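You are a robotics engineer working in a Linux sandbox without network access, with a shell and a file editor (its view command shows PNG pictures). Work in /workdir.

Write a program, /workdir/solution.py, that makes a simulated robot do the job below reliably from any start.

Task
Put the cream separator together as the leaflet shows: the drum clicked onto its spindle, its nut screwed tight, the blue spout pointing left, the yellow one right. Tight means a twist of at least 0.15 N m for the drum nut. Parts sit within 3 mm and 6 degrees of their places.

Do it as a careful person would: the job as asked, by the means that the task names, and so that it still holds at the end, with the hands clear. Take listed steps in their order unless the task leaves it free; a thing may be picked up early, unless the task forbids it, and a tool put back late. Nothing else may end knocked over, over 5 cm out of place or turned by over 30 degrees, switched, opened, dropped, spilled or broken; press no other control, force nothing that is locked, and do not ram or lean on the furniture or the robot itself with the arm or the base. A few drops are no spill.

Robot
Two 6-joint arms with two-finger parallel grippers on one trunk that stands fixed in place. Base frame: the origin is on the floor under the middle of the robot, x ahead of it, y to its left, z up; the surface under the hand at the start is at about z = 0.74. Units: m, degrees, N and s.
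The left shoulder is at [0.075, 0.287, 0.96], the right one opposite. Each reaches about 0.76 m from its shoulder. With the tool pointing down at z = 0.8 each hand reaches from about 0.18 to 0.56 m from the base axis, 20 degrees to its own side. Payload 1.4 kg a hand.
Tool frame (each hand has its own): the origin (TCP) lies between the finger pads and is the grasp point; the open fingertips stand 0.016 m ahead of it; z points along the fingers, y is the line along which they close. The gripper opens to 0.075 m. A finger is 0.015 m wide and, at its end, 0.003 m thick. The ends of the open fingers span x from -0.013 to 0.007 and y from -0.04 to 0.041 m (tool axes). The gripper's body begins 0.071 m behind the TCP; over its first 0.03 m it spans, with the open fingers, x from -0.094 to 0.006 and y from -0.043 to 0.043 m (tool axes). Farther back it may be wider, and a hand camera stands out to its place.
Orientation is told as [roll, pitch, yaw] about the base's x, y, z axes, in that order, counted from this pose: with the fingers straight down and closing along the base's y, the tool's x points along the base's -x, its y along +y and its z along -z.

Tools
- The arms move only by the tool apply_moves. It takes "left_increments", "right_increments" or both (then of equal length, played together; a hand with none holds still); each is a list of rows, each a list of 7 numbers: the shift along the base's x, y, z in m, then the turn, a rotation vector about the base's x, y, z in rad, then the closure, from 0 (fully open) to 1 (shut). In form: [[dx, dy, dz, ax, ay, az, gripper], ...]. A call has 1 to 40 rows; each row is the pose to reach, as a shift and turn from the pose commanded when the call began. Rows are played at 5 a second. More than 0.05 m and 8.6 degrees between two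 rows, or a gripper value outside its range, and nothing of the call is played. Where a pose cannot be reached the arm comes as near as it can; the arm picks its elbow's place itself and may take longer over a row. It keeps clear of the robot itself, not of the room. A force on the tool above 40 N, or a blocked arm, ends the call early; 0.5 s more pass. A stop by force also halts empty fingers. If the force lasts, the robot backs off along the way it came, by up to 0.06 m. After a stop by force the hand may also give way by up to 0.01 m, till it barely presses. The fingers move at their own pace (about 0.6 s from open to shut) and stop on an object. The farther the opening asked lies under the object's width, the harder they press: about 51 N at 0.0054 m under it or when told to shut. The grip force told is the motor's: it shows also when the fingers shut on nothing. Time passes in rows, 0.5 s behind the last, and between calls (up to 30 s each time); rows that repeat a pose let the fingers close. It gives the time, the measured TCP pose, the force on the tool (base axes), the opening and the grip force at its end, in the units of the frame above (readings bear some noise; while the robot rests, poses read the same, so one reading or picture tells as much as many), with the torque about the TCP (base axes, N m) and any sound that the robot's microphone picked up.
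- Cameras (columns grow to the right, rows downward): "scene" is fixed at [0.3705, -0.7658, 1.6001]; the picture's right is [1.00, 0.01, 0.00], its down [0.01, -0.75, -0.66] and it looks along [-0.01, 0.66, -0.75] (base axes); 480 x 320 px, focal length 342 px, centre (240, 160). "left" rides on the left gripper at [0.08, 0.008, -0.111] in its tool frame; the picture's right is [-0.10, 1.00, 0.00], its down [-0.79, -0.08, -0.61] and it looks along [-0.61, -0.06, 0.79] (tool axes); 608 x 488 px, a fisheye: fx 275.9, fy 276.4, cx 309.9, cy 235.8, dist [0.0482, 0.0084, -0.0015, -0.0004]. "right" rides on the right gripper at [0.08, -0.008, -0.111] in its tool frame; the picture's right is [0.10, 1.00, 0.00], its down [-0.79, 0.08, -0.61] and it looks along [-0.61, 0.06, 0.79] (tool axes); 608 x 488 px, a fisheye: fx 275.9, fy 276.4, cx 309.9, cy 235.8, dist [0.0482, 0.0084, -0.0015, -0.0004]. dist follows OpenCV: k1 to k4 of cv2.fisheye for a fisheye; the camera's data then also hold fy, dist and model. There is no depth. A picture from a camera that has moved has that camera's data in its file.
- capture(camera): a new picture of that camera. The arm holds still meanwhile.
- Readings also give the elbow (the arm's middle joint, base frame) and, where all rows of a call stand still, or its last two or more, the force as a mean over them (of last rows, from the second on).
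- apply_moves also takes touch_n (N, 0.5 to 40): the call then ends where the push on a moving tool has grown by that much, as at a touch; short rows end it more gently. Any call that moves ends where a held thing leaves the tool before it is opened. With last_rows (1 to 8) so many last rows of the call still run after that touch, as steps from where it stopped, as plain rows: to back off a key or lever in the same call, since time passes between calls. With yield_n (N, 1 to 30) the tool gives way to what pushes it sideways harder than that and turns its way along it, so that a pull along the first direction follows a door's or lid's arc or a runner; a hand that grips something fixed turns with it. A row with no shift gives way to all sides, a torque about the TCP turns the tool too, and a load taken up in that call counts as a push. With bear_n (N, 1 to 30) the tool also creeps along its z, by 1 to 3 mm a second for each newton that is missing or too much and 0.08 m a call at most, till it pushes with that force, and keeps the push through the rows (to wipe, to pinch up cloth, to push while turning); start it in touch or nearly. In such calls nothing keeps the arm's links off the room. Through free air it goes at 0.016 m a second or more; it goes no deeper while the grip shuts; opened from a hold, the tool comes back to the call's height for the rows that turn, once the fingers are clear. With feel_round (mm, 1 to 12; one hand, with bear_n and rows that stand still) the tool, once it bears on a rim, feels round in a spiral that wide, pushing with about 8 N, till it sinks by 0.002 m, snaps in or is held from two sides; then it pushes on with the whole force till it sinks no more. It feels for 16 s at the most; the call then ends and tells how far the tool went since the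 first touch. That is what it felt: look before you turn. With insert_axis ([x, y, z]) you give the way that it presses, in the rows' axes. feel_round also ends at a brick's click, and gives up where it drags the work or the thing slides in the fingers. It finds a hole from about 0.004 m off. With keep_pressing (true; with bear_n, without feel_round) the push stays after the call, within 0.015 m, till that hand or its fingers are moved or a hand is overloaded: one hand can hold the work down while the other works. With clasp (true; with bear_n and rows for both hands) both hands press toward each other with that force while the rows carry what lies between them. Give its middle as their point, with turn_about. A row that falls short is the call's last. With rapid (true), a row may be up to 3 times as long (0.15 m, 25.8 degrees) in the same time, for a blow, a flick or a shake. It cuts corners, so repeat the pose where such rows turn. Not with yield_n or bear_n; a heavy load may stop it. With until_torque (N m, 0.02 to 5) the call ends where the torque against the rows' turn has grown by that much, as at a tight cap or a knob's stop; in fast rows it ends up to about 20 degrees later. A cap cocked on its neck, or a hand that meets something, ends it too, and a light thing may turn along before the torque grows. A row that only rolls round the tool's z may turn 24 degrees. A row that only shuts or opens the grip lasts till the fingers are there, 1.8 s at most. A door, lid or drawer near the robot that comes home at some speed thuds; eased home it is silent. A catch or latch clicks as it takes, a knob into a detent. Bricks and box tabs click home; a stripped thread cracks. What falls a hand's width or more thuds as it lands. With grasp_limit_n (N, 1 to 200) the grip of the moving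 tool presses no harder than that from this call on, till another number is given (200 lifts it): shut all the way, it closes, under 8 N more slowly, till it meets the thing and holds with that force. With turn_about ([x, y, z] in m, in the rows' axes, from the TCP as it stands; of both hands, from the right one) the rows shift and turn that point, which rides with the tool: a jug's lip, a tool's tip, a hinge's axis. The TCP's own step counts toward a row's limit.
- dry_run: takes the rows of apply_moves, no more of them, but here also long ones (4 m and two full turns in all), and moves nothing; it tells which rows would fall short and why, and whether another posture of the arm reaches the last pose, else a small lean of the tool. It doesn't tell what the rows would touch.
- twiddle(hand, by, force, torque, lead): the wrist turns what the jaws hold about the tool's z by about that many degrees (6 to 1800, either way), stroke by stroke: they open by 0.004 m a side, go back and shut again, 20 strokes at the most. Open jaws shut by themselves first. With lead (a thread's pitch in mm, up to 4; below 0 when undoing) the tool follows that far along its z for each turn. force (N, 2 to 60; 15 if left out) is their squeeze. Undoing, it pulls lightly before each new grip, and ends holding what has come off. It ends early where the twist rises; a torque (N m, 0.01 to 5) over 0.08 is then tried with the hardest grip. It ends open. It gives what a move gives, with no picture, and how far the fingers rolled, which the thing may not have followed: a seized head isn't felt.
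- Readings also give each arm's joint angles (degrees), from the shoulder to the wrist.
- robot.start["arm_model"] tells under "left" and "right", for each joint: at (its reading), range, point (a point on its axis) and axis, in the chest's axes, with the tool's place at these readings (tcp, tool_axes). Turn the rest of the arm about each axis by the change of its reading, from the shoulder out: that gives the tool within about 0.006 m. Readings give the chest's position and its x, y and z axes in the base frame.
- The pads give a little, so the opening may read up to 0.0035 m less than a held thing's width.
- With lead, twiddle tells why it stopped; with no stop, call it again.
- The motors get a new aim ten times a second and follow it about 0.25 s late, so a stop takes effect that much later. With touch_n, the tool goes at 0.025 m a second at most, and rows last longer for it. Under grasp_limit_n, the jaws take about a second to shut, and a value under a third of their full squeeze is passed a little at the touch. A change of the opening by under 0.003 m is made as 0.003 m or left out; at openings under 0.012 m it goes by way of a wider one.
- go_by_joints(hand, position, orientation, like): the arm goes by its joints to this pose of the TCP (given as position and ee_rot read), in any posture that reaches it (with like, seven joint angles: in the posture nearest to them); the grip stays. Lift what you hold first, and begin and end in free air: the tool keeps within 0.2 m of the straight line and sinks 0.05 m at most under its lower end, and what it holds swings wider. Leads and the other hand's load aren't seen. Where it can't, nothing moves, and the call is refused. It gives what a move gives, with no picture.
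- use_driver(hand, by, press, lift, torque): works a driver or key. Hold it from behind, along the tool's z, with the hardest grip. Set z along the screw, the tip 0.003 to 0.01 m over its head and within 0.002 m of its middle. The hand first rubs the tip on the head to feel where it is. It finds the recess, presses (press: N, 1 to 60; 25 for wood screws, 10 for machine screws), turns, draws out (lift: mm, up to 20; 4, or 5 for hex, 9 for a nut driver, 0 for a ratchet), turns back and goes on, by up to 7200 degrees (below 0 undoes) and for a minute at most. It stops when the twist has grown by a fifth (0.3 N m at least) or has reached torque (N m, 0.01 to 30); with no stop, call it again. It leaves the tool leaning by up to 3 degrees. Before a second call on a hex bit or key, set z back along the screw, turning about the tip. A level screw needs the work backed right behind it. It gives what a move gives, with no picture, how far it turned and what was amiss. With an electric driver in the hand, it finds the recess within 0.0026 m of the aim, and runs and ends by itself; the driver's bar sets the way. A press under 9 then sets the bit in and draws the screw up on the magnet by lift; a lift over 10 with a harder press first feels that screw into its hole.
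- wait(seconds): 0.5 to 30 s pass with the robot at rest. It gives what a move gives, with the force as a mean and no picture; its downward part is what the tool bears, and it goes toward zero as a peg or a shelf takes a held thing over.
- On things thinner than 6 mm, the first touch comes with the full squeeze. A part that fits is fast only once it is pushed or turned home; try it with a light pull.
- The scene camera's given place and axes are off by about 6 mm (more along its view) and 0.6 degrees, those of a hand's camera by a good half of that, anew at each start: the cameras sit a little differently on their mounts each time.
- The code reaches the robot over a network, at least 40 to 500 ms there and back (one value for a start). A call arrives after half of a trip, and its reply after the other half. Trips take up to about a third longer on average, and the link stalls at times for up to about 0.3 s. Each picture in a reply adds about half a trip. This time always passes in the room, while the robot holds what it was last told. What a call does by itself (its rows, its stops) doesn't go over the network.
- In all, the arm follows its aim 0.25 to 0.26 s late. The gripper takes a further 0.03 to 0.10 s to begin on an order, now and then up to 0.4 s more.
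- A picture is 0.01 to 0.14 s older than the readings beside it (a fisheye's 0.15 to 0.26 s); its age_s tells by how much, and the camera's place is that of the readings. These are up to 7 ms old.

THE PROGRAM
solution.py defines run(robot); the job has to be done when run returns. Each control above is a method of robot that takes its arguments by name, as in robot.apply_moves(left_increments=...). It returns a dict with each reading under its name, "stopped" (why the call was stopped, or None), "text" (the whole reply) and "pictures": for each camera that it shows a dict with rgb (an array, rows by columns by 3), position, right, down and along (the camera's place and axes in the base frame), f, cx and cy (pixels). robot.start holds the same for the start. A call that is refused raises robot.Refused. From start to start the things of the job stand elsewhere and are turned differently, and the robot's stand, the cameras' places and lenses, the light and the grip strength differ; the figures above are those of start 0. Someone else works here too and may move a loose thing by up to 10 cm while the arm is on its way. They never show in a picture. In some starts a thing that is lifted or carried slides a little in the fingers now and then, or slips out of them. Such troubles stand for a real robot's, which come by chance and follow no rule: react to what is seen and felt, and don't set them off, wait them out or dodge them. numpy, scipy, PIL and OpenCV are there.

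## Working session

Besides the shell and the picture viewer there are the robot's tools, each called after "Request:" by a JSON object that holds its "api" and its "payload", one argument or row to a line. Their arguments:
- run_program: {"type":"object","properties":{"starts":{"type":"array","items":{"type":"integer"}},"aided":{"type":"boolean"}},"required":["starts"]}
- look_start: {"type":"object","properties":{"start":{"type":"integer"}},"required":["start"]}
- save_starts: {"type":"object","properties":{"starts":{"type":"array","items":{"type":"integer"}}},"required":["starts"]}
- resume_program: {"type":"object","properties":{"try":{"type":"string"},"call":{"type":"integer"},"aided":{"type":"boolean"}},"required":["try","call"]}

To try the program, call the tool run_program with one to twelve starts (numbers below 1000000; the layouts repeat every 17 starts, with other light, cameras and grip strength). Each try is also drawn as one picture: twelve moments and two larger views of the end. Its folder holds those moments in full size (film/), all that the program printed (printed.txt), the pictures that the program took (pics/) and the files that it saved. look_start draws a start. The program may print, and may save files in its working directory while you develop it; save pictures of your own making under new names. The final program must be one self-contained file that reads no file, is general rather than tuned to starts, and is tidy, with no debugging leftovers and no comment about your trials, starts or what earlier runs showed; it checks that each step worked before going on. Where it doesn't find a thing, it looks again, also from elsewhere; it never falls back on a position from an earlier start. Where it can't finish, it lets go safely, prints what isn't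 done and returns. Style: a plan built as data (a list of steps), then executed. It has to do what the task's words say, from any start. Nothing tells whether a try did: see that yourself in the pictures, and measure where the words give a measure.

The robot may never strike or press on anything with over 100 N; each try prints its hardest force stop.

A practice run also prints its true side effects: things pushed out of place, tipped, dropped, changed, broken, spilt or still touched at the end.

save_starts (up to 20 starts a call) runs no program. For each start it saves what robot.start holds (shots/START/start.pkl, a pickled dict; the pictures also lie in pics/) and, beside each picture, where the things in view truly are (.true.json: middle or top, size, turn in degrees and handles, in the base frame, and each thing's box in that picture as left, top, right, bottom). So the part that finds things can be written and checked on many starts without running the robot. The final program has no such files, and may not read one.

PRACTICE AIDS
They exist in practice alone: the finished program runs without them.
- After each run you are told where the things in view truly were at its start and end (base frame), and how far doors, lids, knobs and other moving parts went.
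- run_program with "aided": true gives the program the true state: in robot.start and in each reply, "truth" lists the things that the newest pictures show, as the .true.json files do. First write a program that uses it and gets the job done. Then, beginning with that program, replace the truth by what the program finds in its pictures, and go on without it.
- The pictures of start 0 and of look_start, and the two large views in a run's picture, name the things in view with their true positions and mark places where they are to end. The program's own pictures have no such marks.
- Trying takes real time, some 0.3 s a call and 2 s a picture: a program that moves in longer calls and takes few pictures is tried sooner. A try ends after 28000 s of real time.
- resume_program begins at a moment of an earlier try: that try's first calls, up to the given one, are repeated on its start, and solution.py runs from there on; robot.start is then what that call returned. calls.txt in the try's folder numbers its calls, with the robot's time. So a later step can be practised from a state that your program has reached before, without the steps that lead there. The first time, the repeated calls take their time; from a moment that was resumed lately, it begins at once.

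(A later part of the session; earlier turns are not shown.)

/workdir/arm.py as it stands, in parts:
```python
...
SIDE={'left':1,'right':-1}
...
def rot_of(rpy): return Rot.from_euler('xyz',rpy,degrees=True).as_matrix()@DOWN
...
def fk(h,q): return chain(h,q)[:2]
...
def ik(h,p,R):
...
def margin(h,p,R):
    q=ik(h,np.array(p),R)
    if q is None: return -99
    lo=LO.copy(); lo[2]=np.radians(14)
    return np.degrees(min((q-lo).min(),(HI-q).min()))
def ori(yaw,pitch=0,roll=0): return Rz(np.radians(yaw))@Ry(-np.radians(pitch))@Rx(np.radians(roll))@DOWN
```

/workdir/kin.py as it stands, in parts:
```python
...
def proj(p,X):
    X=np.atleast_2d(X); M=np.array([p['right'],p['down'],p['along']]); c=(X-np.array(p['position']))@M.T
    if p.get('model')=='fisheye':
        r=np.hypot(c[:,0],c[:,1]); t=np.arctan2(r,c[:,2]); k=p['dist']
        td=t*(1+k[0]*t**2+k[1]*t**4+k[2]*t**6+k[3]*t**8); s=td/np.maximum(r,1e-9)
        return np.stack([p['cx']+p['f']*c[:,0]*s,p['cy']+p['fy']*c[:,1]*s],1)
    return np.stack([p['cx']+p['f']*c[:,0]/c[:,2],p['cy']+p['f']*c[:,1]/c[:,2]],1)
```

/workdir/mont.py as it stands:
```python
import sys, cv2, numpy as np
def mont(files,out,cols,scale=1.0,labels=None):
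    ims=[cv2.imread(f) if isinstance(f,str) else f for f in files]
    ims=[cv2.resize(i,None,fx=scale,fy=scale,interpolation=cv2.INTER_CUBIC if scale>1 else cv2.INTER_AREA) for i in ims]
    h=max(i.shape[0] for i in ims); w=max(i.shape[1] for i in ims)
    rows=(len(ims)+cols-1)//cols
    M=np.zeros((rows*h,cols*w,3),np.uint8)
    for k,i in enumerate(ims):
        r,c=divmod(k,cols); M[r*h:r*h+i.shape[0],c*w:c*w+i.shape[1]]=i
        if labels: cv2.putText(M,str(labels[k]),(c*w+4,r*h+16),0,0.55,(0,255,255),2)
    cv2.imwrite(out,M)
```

View /workdir/runs/004_start0/film.png

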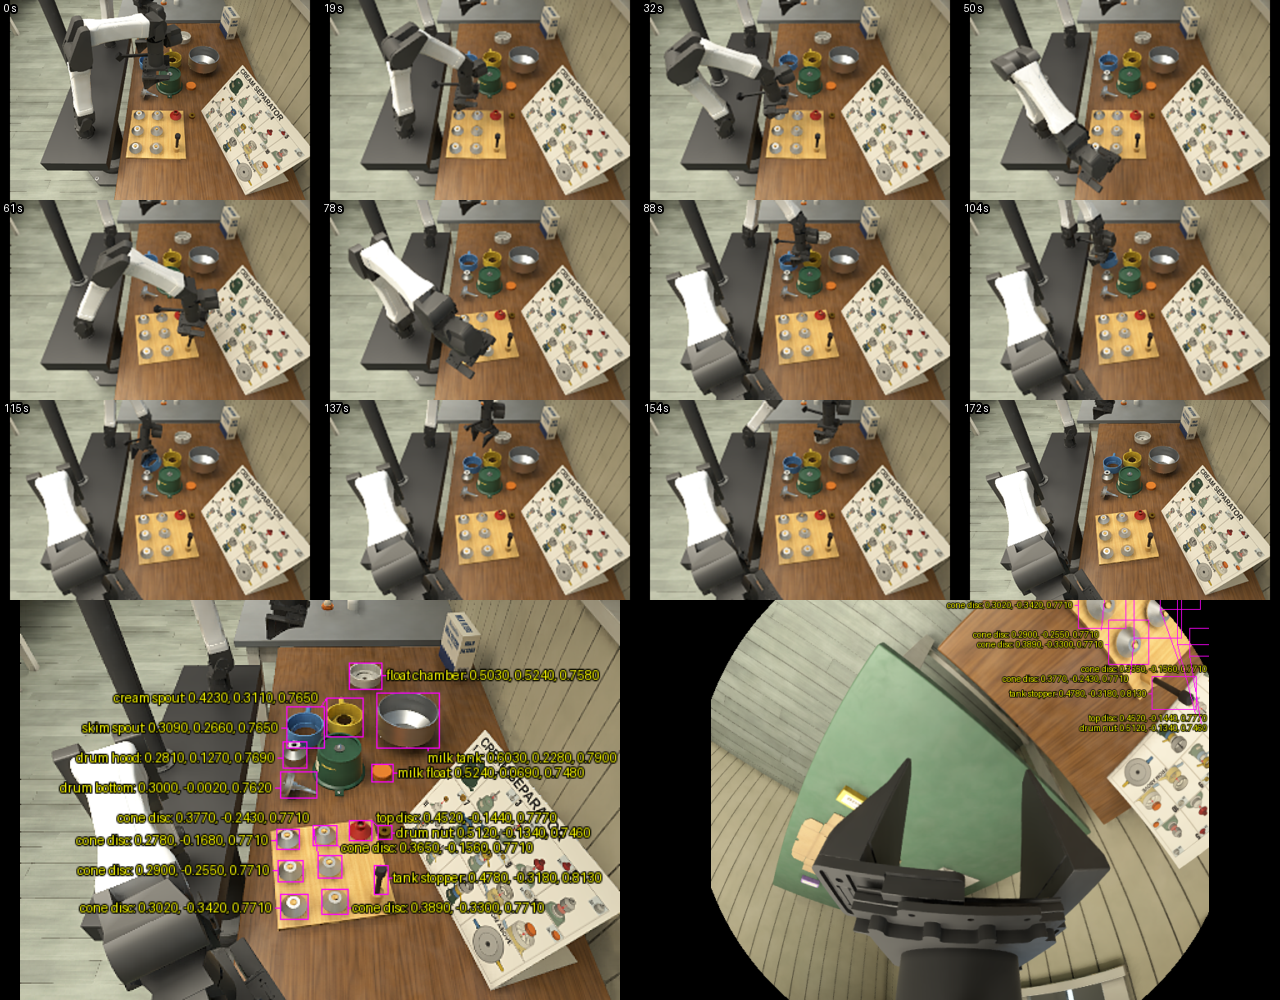

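```bash
cd /workdir; cat > hdr.py <<'E'
import pickle
KNOWN=('t:','left_','right_','chest','left joints','right joints')
def notes(r): return ' | '.join(l for l in r['text'].split('\n') if not l.startswith(KNOWN))
class Rig:
    def __init__(s,robot):
        s.r=robot; st=robot.start; s.last=st; s.log=[]; s.g={'left':0,'right':0}
        s.cmd={h:s.pose(h) for h in SIDE}
    def pose(s,h): return [np.array(s.last[h+'_position']),rot_of(s.last[h+'_ee_rot'])]
    def rec(s,kind,h,r,**kw):
        d={k:v for k,v in r.items() if k not in('pictures',)}
        s.log.append(dict(kind=kind,h=h,cmd=[x.copy() for x in s.cmd[h]],r=d,**kw))
    def play(s,h,poses,hold=2,**kw):
        p0,Ra=s.cmd[h]
        for p,R in poses: assert margin(h,p,R)>0.5,(h,p,margin(h,p,R))
        rows=[list(p-p0)+list(Rot.from_matrix(R@Ra.T).as_rotvec())+[s.g[h]] for p,R in poses]
        rows+=[rows[-1]]*hold
        r=s.r.apply_moves(**{h+'_increments':rows},**kw); s.cmd[h]=list(poses[-1]); s.last=r
        s.rec('move',h,r)
        if notes(r): print('NOTE',r['t'],notes(r))
        if 'measured one' in r['text']: s.cmd[h]=s.pose(h)
        elif np.linalg.norm(s.pose(h)[0]-s.cmd[h][0])>0.035: s.save(); raise RuntimeError('off')
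        return r
    def go(s,h,p,R,g=None,step=0.02,hold=2,**kw):
        if g is not None: s.g[h]=g
        p0,Ra=s.cmd[h]; d=np.array(p)-p0; w=Rot.from_matrix(R@Ra.T).as_rotvec()
        n=int(max(np.linalg.norm(d)/step,np.linalg.norm(w)/0.13))+1
        return s.play(h,[(p0+d*(i+1)/n,Rot.from_rotvec(w*(i+1)/n).as_matrix()@Ra) for i in range(n)],hold,**kw)
    def goj(s,h,p,R,hold=2):
        q0=ik(h,*s.cmd[h]); q1=ik(h,np.array(p),R)
        for n in range(1,38):
            P=[fk(h,q0+(q1-q0)*i/n) for i in range(n+1)]
            if all(np.linalg.norm(a[0]-b[0])<0.04 and Rot.from_matrix(a[1]@b[1].T).magnitude()<0.13 for a,b in zip(P,P[1:])): break
        return s.play(h,P[1:],hold)
    def cap(s,h):
        r=s.r.capture(camera=h); s.rec('cap',h,s.last,pic=r['pictures'][h],truth=r.get('truth')); return r['pictures'][h]
    def save(s): pickle.dump(s.log,open('log.pkl','wb'))
E
cat > exp1.py <<'E'
def high(h,p,yaw,pitch,z):
    for pt in range(pitch,70,5):
        if margin(h,[p[0],p[1],z],ori(yaw,pt))>4: return [p[0],p[1],z],ori(yaw,pt)
def run(robot):
    G=Rig(robot)
    park={'left':[0.25,0.5,1.03],'right':[0.25,-0.5,1.03]}
    G.goj('left',park['left'],ori(45,15))
    views={'right':[((0.44,0.10,0.93),40,20),((0.36,0.04,0.93),40,10),((0.35,0.0,0.89),40,0),((0.35,0.06,0.91),60,30),((0.30,0.0,0.85),0,0),((0.32,-0.03,0.85),-20,0),((0.31,-0.03,0.85),-50,0),((0.28,-0.04,0.85),80,10),
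                    ((0.30,-0.14,0.84),0,0),((0.345,-0.23,0.83),0,0),((0.30,-0.32,0.83),0,25),((0.43,-0.145,0.85),20,0),((0.42,-0.145,0.85),20,25),((0.51,-0.134,0.82),20,15),((0.45,-0.15,0.93),20,15),((0.43,-0.32,0.93),0,0),((0.40,-0.32,0.93),0,35),((0.4,-0.25,1.05),0,20),((0.42,-0.05,1.05),30,25),((0.3,-0.1,1.1),50,30)],
           'left':[((0.44,0.10,0.93),-30,10),((0.40,0.11,0.89),-30,0),((0.36,0.13,0.90),-30,30),((0.31,0.12,0.88),-40,0),((0.28,0.127,0.87),-70,20),((0.32,0.29,0.88),0,0),((0.30,0.29,0.84),0,10),((0.3,0.32,0.85),70,0),((0.3,0.28,0.86),-70,0),((0.45,0.31,0.88),0,0),((0.41,0.31,0.85),0,25),((0.43,0.35,0.86),70,10),((0.50,0.50,0.87),20,10),((0.49,0.52,0.83),20,25),((0.58,0.25,0.93),-10,20),((0.63,0.23,0.92),-10,35),((0.53,0.24,0.92),-10,45),((0.53,0.08,0.9),-25,25),((0.4,0.2,1.05),0,20),((0.42,0.05,1.05),-30,25),((0.3,0.1,1.1),-50,30)]}
    for h in ('right','left'):
        last=None
        for p,yaw,pitch in views[h]:
            R=ori(yaw,pitch); m=margin(h,p,R)
            if m<3: print('skip',h,p,m); continue
            if last and last[0][2]<0.94: G.go(h,*high(h,*last,0.95),hold=0)
            if p[2]<0.94: G.goj(h,*high(h,p,yaw,pitch,0.95),hold=0); G.go(h,p,R,step=0.01)
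            else: G.goj(h,p,R)
            G.cap(h); last=(p,yaw,pitch)
        G.goj(h,park[h],ori(45*SIDE[h],15))
    # servo identification: small steps of all joints
    rng=np.random.default_rng(1)
    for h in SIDE:
        G.goj(h,[0.35,0.2*SIDE[h],0.97],ori(0,15)); q0=ik(h,*G.cmd[h]); q=q0.copy()
        for i in range(30):
            q=q+np.radians(rng.normal(size=6)*rng.choice([0.3,1,2.5]))-0.2*(q-q0)
            G.goj(h,*fk(h,q),hold=int(rng.choice([0,2,4])))
            if i%3==0: G.cap(h)
        G.goj(h,park[h],ori(45*SIDE[h],15))
    for x in (0.1,0.14,0.18,0.22):
        for yaw in (0,90):
            p0,Ra=G.cmd['right']
            r=robot.dry_run(right_increments=[list(np.array([x,-0.15,z])-p0)+list(Rot.from_matrix(ori(yaw)@Ra.T).as_rotvec())+[0] for z in (0.95,0.9,0.85,0.8,0.76)])
            print(x,yaw,r['text'][:500], [k for k in r])
    G.save()
E
cat arm.py hdr.py exp1.py > solution.py
```

```text
(no output)
```

Request:
{"api": "run_program", "payload": {
  "starts": [0],
  "aided": true
}}

```text
start 0: the program ran to its end; ended at 344 s after 243 calls; force stops 0; side effects: none; picture: runs/005_start0/film.png
truly, at the start (base frame, m): cone disc middle [0.255, -0.142, 0.771], turned -91.0 degrees; cone disc middle [0.253, -0.23, 0.771], turned -91.0 degrees; cone disc middle [0.252, -0.318, 0.771], turned -91.0 degrees; cone disc middle [0.343, -0.144, 0.771], turned -91.0 degrees; cone disc middle [0.341, -0.232, 0.771], turned -91.0 degrees; cone disc middle [0.34, -0.32, 0.771], turned -91.0 degrees; top disc middle [0.431, -0.145, 0.777], turned -91.0 degrees; drum hood middle [0.281, 0.127, 0.769], turned 82.0 degrees; skim spout middle [0.282, 0.287, 0.765], turned 91.0 degrees; cream spout middle [0.423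, 0.311, 0.765], turned 93.0 degrees; float chamber middle [0.503, 0.524, 0.758], turned 24.0 degrees; milk float middle [0.524, 0.069, 0.748], turned -125.0 degrees; milk tank middle [0.603, 0.228, 0.79], turned -100.0 degrees; tank stopper middle [0.428, -0.321, 0.813], turned -91.0 degrees; drum bottom middle [0.3, -0.002, 0.762], turned -9.0 degrees; drum nut middle [0.512, -0.134, 0.746], turned -156.0 degrees
truly, at the end (base frame, m): cone disc middle [0.255, -0.142, 0.771], turned -91.0 degrees; cone disc middle [0.253, -0.23, 0.771], turned -91.0 degrees; cone disc middle [0.252, -0.318, 0.771], turned -91.0 degrees; cone disc middle [0.343, -0.144, 0.771], turned -91.0 degrees; cone disc middle [0.341, -0.232, 0.771], turned -91.0 degrees; cone disc middle [0.34, -0.32, 0.771], turned -91.0 degrees; top disc middle [0.431, -0.145, 0.777], turned -91.0 degrees; drum hood middle [0.281, 0.127, 0.769], turned 82.0 degrees; skim spout middle [0.282, 0.287, 0.765], turned 91.0 degrees; cream spout middle [0.423, 0.311, 0.765], turned 93.0 degrees; float chamber middle [0.503, 0.524, 0.758], turned 24.0 degrees; milk float middle [0.524, 0.069, 0.748], turned -125.0 degrees; milk tank middle [0.603, 0.228, 0.79], turned -100.0 degrees; tank stopper middle [0.428, -0.321, 0.813], turned -91.0 degrees; drum bottom middle [0.3, -0.002, 0.762], turned -9.0 degrees; drum nut middle [0.512, -0.134, 0.746], turned -156.0 degrees
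skip right (0.44, 0.1, 0.93) -99
0.1 0 right hand would fall short: row 1, 2, 3, 4, 5 (row 1: the arm would meet the robot's body; short by 0.108 m and 13.0 degrees; no clear posture reaches the last pose from here) ['stopped', 'text', 'right hand would fall short', 'truth', 'pictures']
0.1 90 right hand would fall short: row 3, 4, 5 (row 3: the arm would meet the robot's body; short by 0.025 m and 0.0 degrees; no clear posture reaches the last pose from here) ['stopped', 'text', 'right hand would fall short', 'truth', 'pictures']
0.14 0 right hand would fall short: row 3, 4, 5 (row 3: the arm would meet the robot's body; short by 0.028 m and 0.0 degrees; no clear posture reaches the last pose from here) ['stopped', 'text', 'right hand would fall short', 'truth', 'pictures']
0.14 90 right hand would fall short: row 3, 4, 5 (row 3: the arm would meet the robot's body; short by 0.025 m and 0.0 degrees; no clear posture reaches the last pose from here) ['stopped', 'text', 'right hand would fall short', 'truth', 'pictures']
0.18 0 every row is in reach ['stopped', 'text', 'every row is in reach', 'truth', 'pictures']
0.18 90 right hand would fall short: row 3, 4, 5 (row 3: the arm would meet the robot's body; short by 0.025 m and 0.0 degrees; no clear posture reaches the last pose from here) ['stopped', 'text', 'right hand would fall short', 'truth', 'pictures']
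0.22 0 every row is in reach ['stopped', 'text', 'every row is in reach', 'truth', 'pictures']
0.22 90 right hand would fall short: row 4, 5 (row 4: the arm would meet the robot's body; short by 0.014 m and 0.0 degrees; no clear posture reaches the last pose from here; it does with the tool turned by [-11.0, 11.0, 0.0] degrees about the base axes) ['stopped', 'text', 'right hand would fall short', 'truth', 'pictures']
```

```bash
cd /workdir; python3 - <<'E'
import pickle,numpy as np,cv2
from arm import *
from mont import mont
L=pickle.load(open('runs/005_start0/log.pkl','rb'))
C=[e for e in L if e['kind']=='cap']
ims=[cv2.rotate(e['pic']['rgb'][:380,:,::-1],cv2.ROTATE_180) for e in C]
mont(ims[:12],'v/a.png',3,1.0,list(range(12)))
mont(ims[19:31],'v/b.png',3,1.0,list(range(19,31)))
print(len(C))
np.set_printoptions(suppress=True,linewidth=200,precision=2)
prev={}
M=[e for e in L if e['kind']=='move']
for e in M[-64:-32]:
    h=e['h']; r=e['r']; qc=np.degrees(ik(h,*e['cmd'])); qm=np.degrees(ik(h,np.array(r[h+'_position']),rot_of(r[h+'_ee_rot'])))
    if h in prev: print(h,'dc',qc-prev[h][0],'dm',qm-prev[h][1],'err',qc-qm)
    prev[h]=(qc,qm)
E
```

```text
60
left dc [ 0.1   0.25  0.1  -0.39  0.27  0.13] dm [-0.02  0.1   0.18 -0.47  0.08  0.06] err [ 0.34  0.85  0.71 -0.85  0.98  0.62]
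left dc [ 0.56  0.32  0.27  0.11  0.49 -0.76] dm [ 0.48  0.57  0.44 -0.11  0.81 -0.13] err [ 0.41  0.6   0.55 -0.63  0.67 -0.01]
left dc [-0.28  0.07 -0.06 -0.03 -0.39  0.05] dm [ 0.02 -0.01  0.06 -0.04  0.01  0.02] err [ 0.11  0.67  0.43 -0.62  0.28  0.01]
left dc [-0.77  3.11  2.45 -6.71 -4.8  -0.32] dm [-0.29  2.68  2.42 -4.92 -3.    0.05] err [-0.37  1.1   0.47 -2.42 -1.52 -0.35]
left dc [ 0.61 -0.2   4.74 -1.37 -0.06  5.29] dm [ 0.41  0.21  4.6  -2.72 -0.85  4.78] err [-0.17  0.69  0.61 -1.07 -0.73  0.15]
left dc [ 0.15 -0.86 -2.    1.73  0.93 -1.25] dm [-0.02 -0.06 -0.04  0.03  0.08 -0.23] err [ 0.01 -0.12 -1.35  0.63  0.11 -0.87]
left dc [-0.15 -1.48 -1.2   1.43  0.75 -1.13] dm [ 0.   -1.06 -1.53  1.53  0.37 -1.27] err [-0.14 -0.54 -1.02  0.53  0.48 -0.73]
left dc [ 0.22 -0.14 -1.11  1.27  0.41 -0.14] dm [ 0.02  0.   -0.88  1.21  0.28 -0.06] err [ 0.06 -0.68 -1.25  0.59  0.61 -0.81]
left dc [ 0.18 -0.22 -1.02  0.7   0.5  -0.29] dm [ 0.06  0.02 -1.18  0.59  0.41 -0.58] err [ 0.19 -0.92 -1.08  0.7   0.7  -0.52]
left dc [-2.9   0.33 -1.6   1.24  2.28 -4.44] dm [-2.46  0.04 -2.01  0.97  1.71 -3.74] err [-0.25 -0.62 -0.67  0.97  1.27 -1.21]
left dc [ 1.68 -0.53 -0.93  1.16  0.18  1.47] dm [ 0.89 -0.15 -0.73  1.22  0.81 -0.46] err [ 0.53 -1.   -0.87  0.91  0.64  0.72]
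left dc [-3.59 -0.4  -1.05  2.11  0.37 -3.8 ] dm [-3.16 -0.34 -1.13  2.51  0.24 -2.71] err [ 0.11 -1.06 -0.79  0.51  0.77 -0.37]
left dc [ 3.04  1.65 -1.32 -0.25  0.93  2.21] dm [ 2.54  0.02 -1.56  0.11  0.78  0.74] err [ 0.6   0.57 -0.55  0.15  0.92  1.1 ]
left dc [ 0.87 -0.61 -0.1   2.44 -6.    0.25] dm [ 1.05 -0.05  0.03  1.88 -4.34  0.84] err [ 0.43  0.01 -0.69  0.71 -0.74  0.51]
left dc [-0.38 -0.15  0.37 -0.43  0.79  0.75] dm [-0.15  0.11 -0.14  0.11 -0.03  0.44] err [ 0.2  -0.26 -0.18  0.17  0.08  0.82]
left dc [ 1.08 -2.41 -3.3   3.78  0.39 -1.32] dm [ 0.69 -1.08 -2.72  2.47  0.04 -0.19] err [ 0.59 -1.59 -0.75  1.49  0.44 -0.32]
left dc [-0.28  1.11  1.18 -1.34 -0.12  1.13] dm [ 0.07 -0.38 -0.14  0.84  0.08  0.28] err [ 0.24 -0.1   0.58 -0.7   0.24  0.53]
left dc [ 0.17  0.49  0.46 -1.83  0.8   1.2 ] dm [-0.02  0.1   0.38 -1.62  0.18  0.97] err [ 0.43  0.29  0.65 -0.91  0.85  0.76]
left dc [-3.19  1.41 -1.28 -1.99 -0.41  1.53] dm [-2.55  0.92 -0.03 -1.8   0.08  1.82] err [-0.21  0.78 -0.59 -1.09  0.36  0.47]
left dc [ 0.85 -0.52  0.23 -0.65 -0.41 -0.1 ] dm [ 0.45 -0.14  0.1  -0.58  0.07  0.19] err [ 0.18  0.4  -0.46 -1.15 -0.12  0.18]
left dc [-2.33  3.4   0.9  -0.33  1.9  -1.14] dm [-1.8   2.93  0.18 -0.88  0.91 -0.31] err [-0.34  0.87  0.26 -0.6   0.87 -0.65]
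left dc [ 1.93 -0.21 -2.05  1.95 -1.23 -2.5 ] dm [ 1.24  0.   -0.06  0.15 -0.23 -1.99] err [ 0.35  0.65 -1.72  1.2  -0.13 -1.16]
left dc [ 5.82 -3.13  0.28  3.55 -2.45  1.04] dm [ 5.67 -1.67 -0.42  4.11 -2.1  -0.57] err [ 0.5  -0.81 -1.02  0.64 -0.48  0.45]
left dc [-0.69  2.    0.61 -2.8   1.56  2.18] dm [-0.07  0.1  -0.04 -0.86  0.4   1.64] err [-0.12  1.08 -0.37 -1.3   0.68  0.99]
left dc [ 4.39 -0.13 -0.4  -0.98  0.49  0.27] dm [ 4.08  0.09 -0.05 -1.13  0.37  0.87] err [ 0.19  0.86 -0.72 -1.15  0.8   0.38]
left dc [-0.99 -4.8   3.24 -1.91 -2.36  1.54] dm [-0.4  -2.88  1.17 -1.62 -0.81  1.1 ] err [-0.4  -1.06  1.35 -1.44 -0.76  0.82]
left dc [-1.08  0.38  0.23  0.77  1.31 -0.71] dm [-1.18 -0.02  1.17 -0.49  0.09  0.07] err [-0.29 -0.65  0.41 -0.18  0.46  0.04]
left dc [-0.79 -3.63  0.89 -1.39  3.85  2.18] dm [-0.63 -3.97  0.93 -0.67  3.43  1.76] err [-0.45 -0.31  0.37 -0.91  0.88  0.46]
left dc [-0.84  0.5   0.62  0.08  0.18 -0.98] dm [-0.95  0.03  0.52 -0.05  0.15 -0.17] err [-0.34  0.16  0.47 -0.78  0.91 -0.35]
left dc [ 4.37 -1.78  1.1  -1.67 -0.08 -3.63] dm [ 3.48 -0.92  1.13 -1.63  0.22 -3.85] err [ 0.54 -0.69  0.44 -0.82  0.61 -0.13]
left dc [-73.31   0.31  -7.97  14.56  -5.26 -18.57] dm [-72.76   0.37  -6.66  13.3   -4.27 -18.49] err [-0.02 -0.76 -0.87  0.44 -0.38 -0.21]
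```

View /workdir/v/a.png

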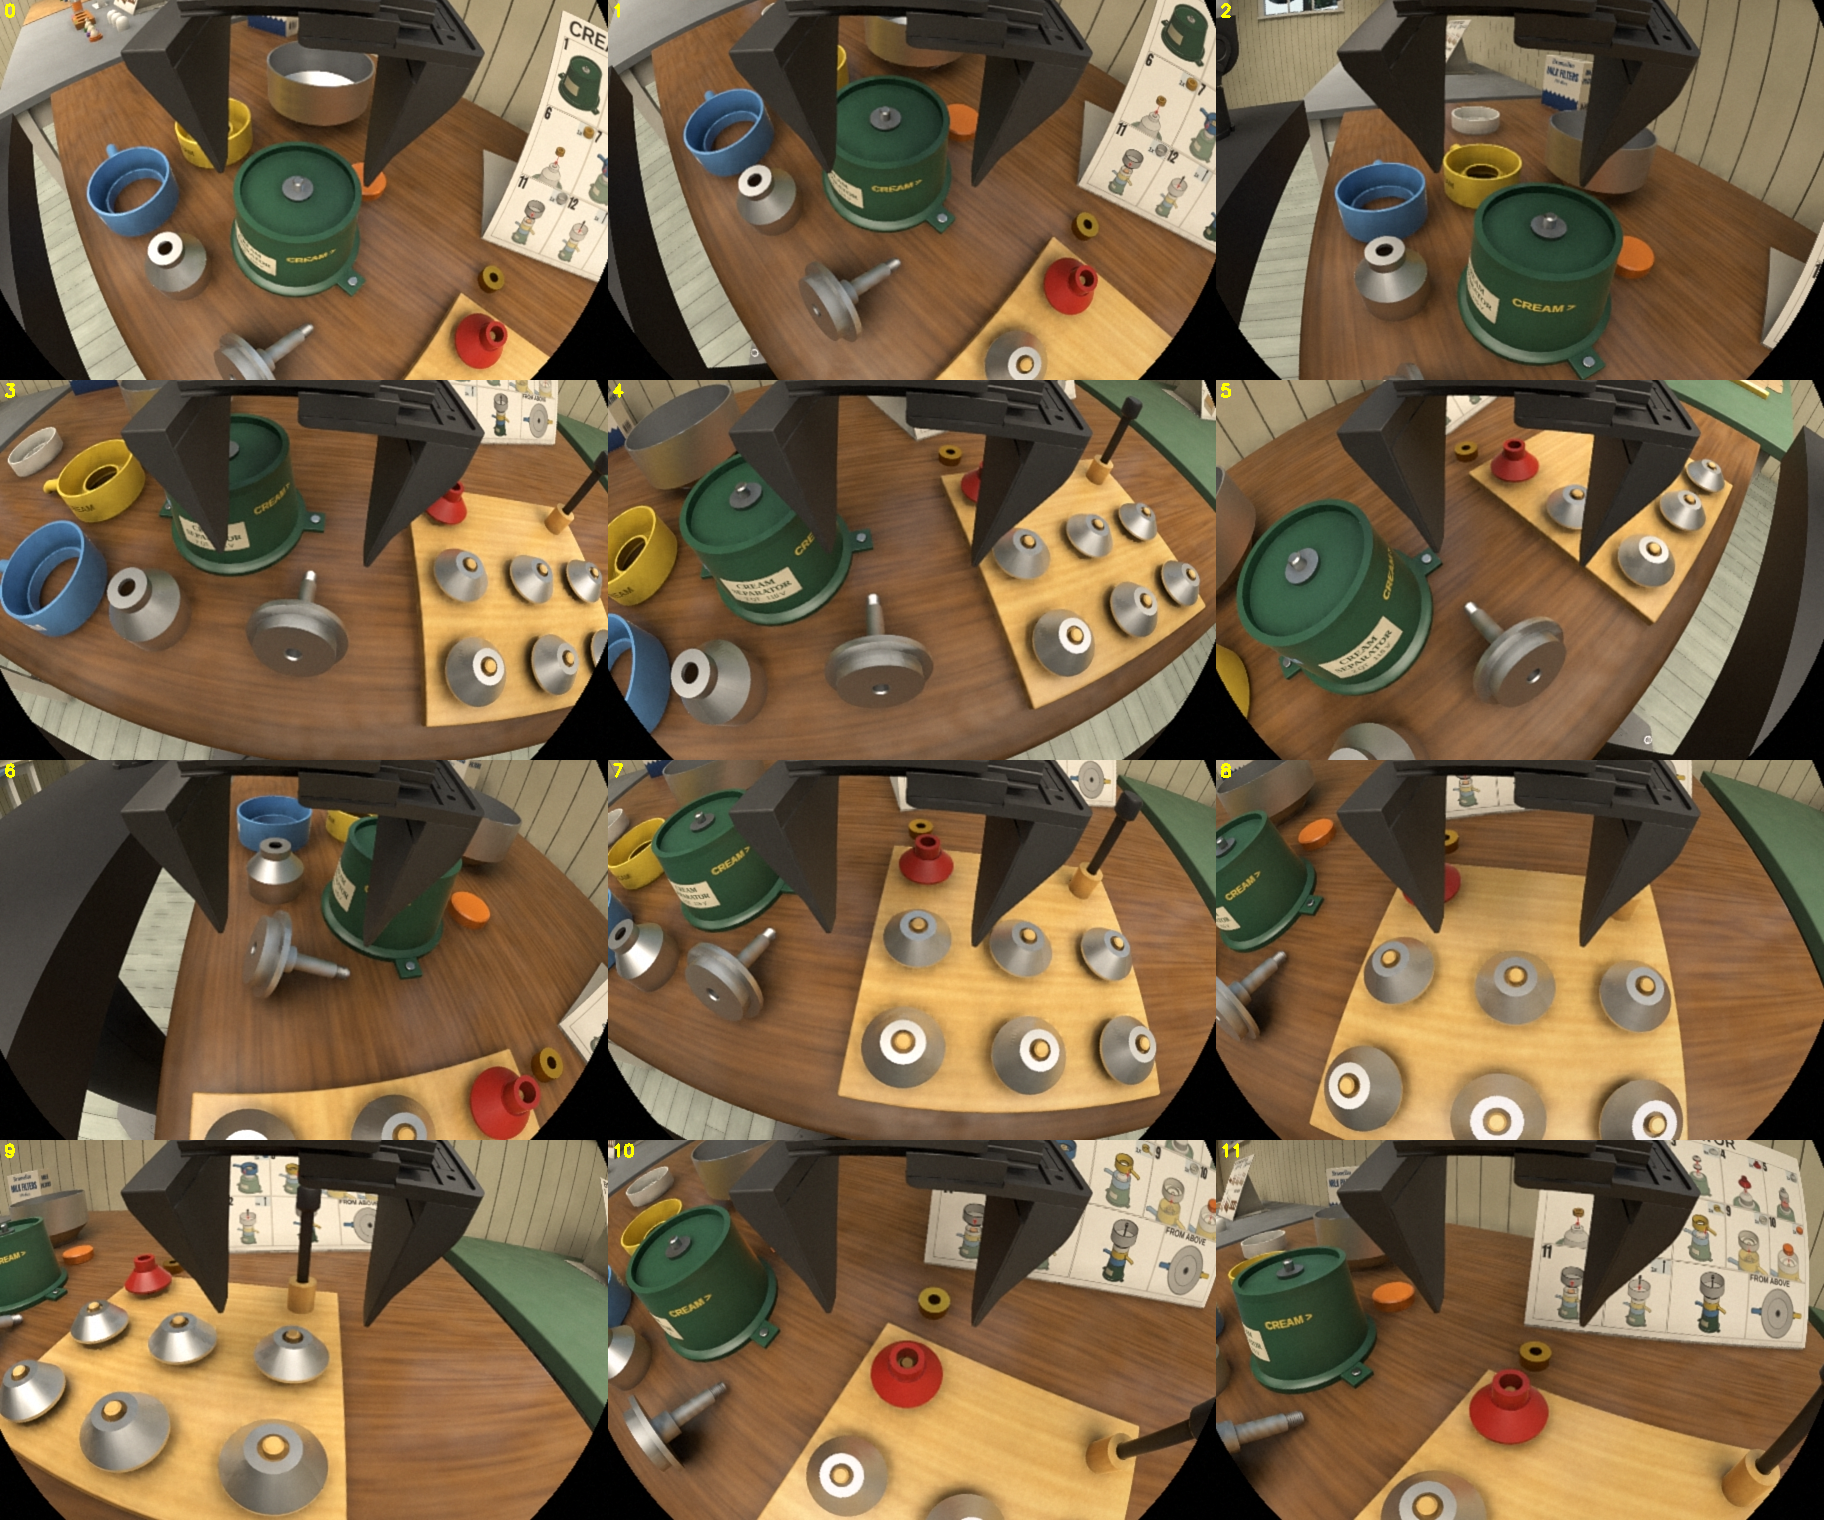

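View /workdir/v/b.png

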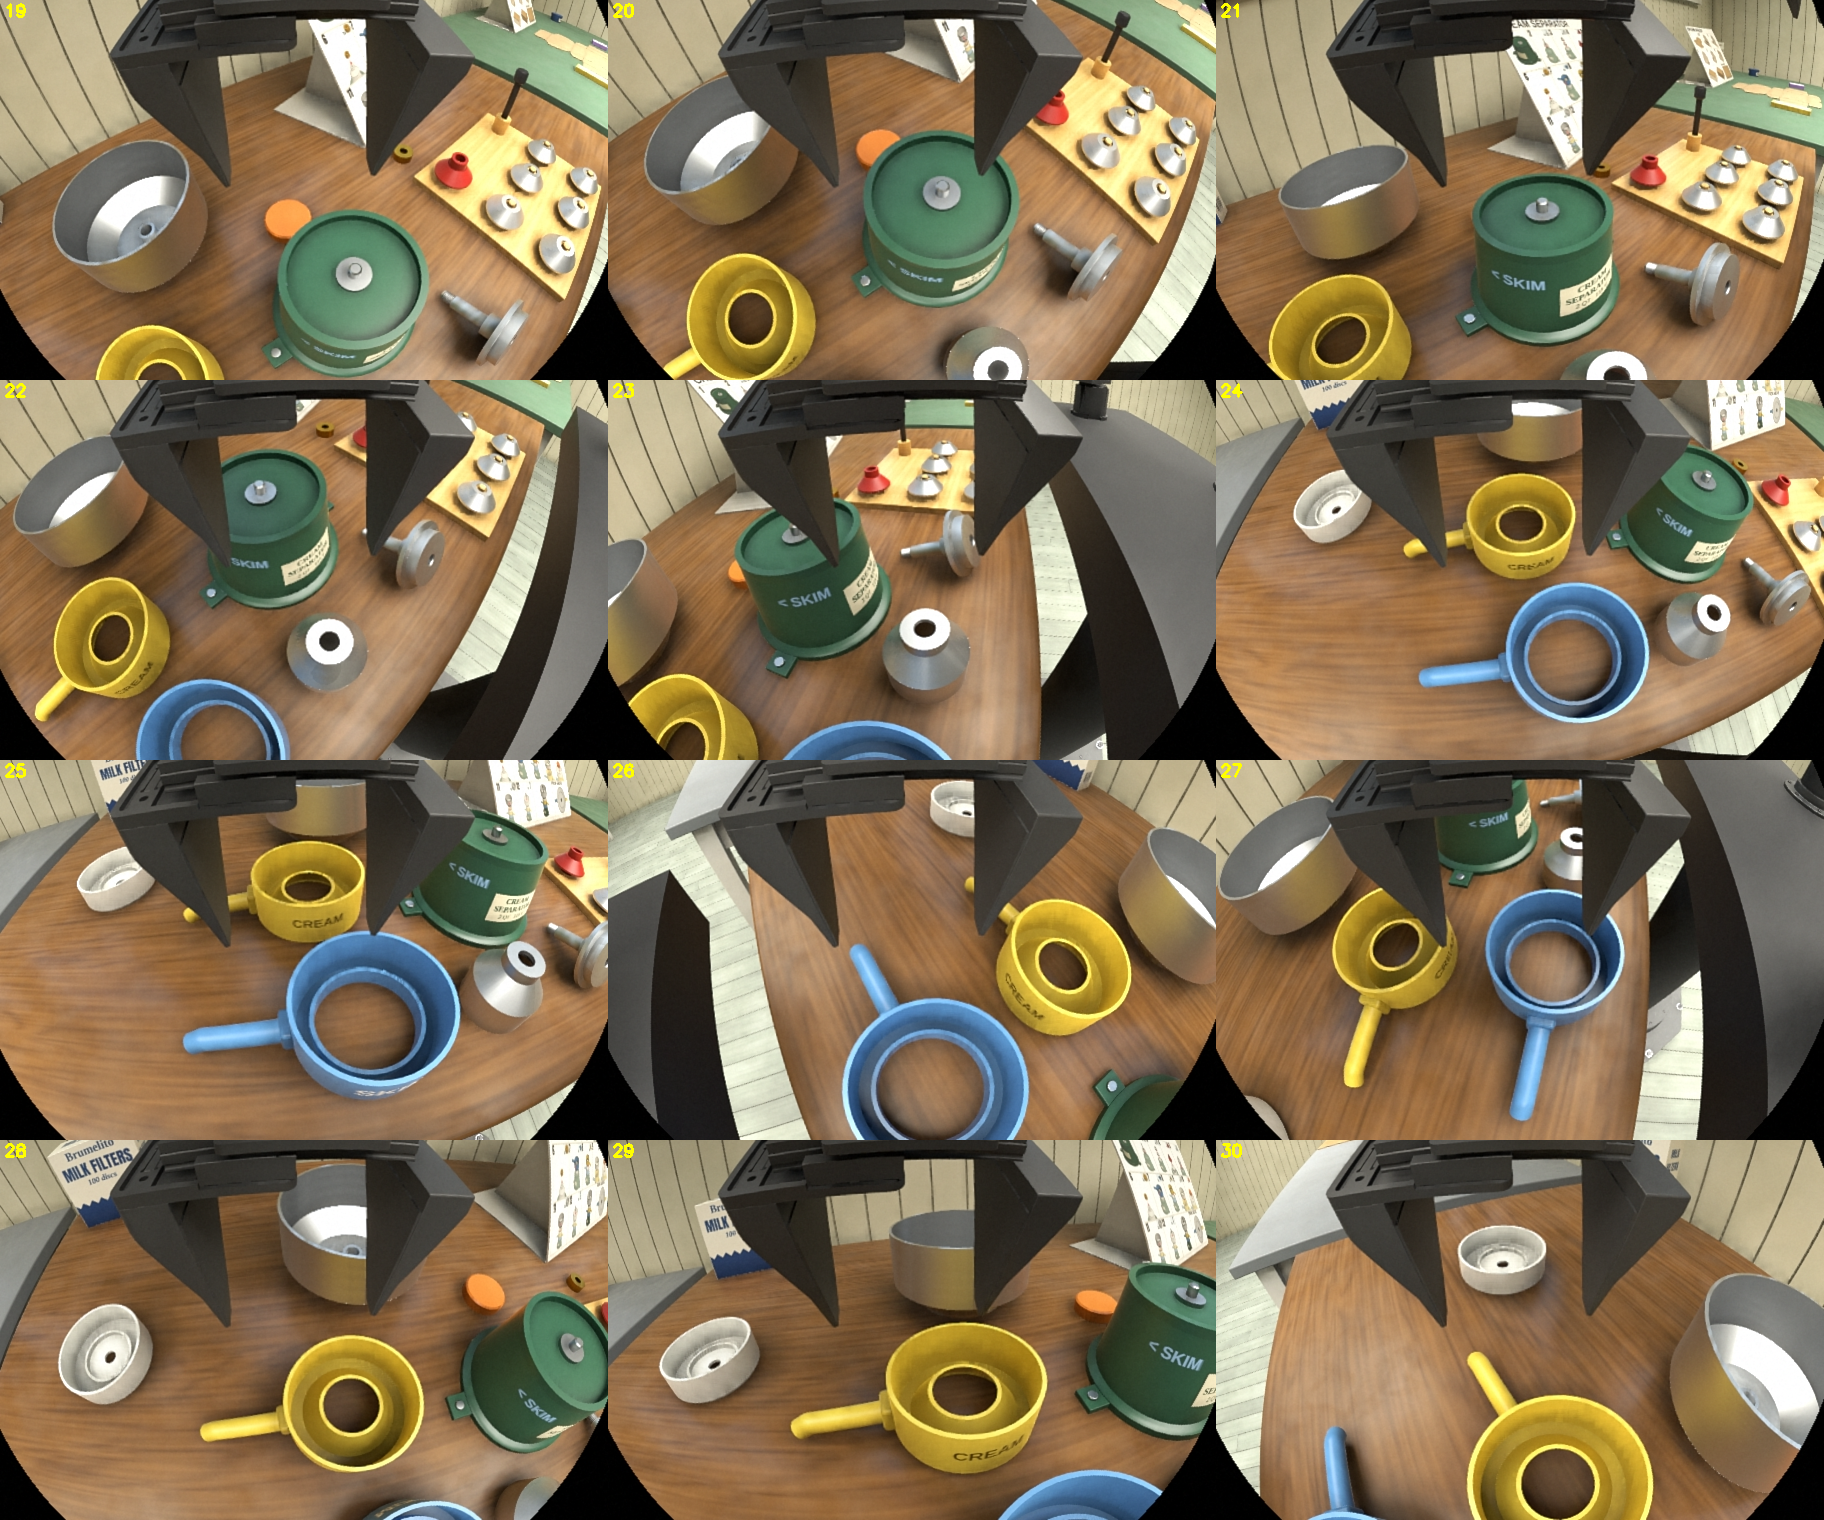

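```bash
cd /workdir; cat > zoom.py <<'E'
from kin import *
from mont import mont
def zoom(p,target,half,W=600,up=(0,0,1)):
    """pinhole view aimed at a point"""
    o=np.array(p['position']); a=np.array(target)-o; D=np.linalg.norm(a); a/=D
    r=np.cross(a,up); r/=np.linalg.norm(r); d=np.cross(a,r); f=W/2/(half/D)
    u,v=np.meshgrid(np.arange(W)-W/2,np.arange(W)-W/2)
    X=o+(a+u[...,None]/f*r+v[...,None]/f*d).reshape(-1,3)
    m=proj(p,X).reshape(W,W,2).astype(np.float32)
    return cv2.remap(np.ascontiguousarray(p['rgb'][...,::-1]),m[...,0],m[...,1],cv2.INTER_LANCZOS4)
def crop(p,u,v,h,W=600):
    im=cv2.rotate(p['rgb'][:380,:,::-1],cv2.ROTATE_180); M=np.array([[W/2/h,0,W/2-u*W/2/h],[0,W/2/h,W/2-v*W/2/h]])
    return cv2.warpAffine(im,M,(W,W),flags=cv2.INTER_LANCZOS4)
E
python3 - <<'E'
from zoom import *
L=pickle.load(open('runs/005_start0/log.pkl','rb'))
C=[e['pic'] for e in L if e['kind']=='cap']
mont([crop(C[6],295,198,62),crop(C[3],298,245,62),crop(C[10],72,282,62),crop(C[9],180,195,45),crop(C[9],273,325,65),crop(C[11],295,265,65),crop(C[23],318,272,60),crop(C[2],333,228,40),crop(C[9],303,110,75)],'v/a.png',3)
mont([crop(C[31],290,200,75),crop(C[32],290,190,130),crop(C[33],290,190,130),crop(C[34],290,220,140),crop(C[35],290,220,140),crop(C[12],290,230,130)],'v/b.png',3)
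E
```

```text
(no output)
```

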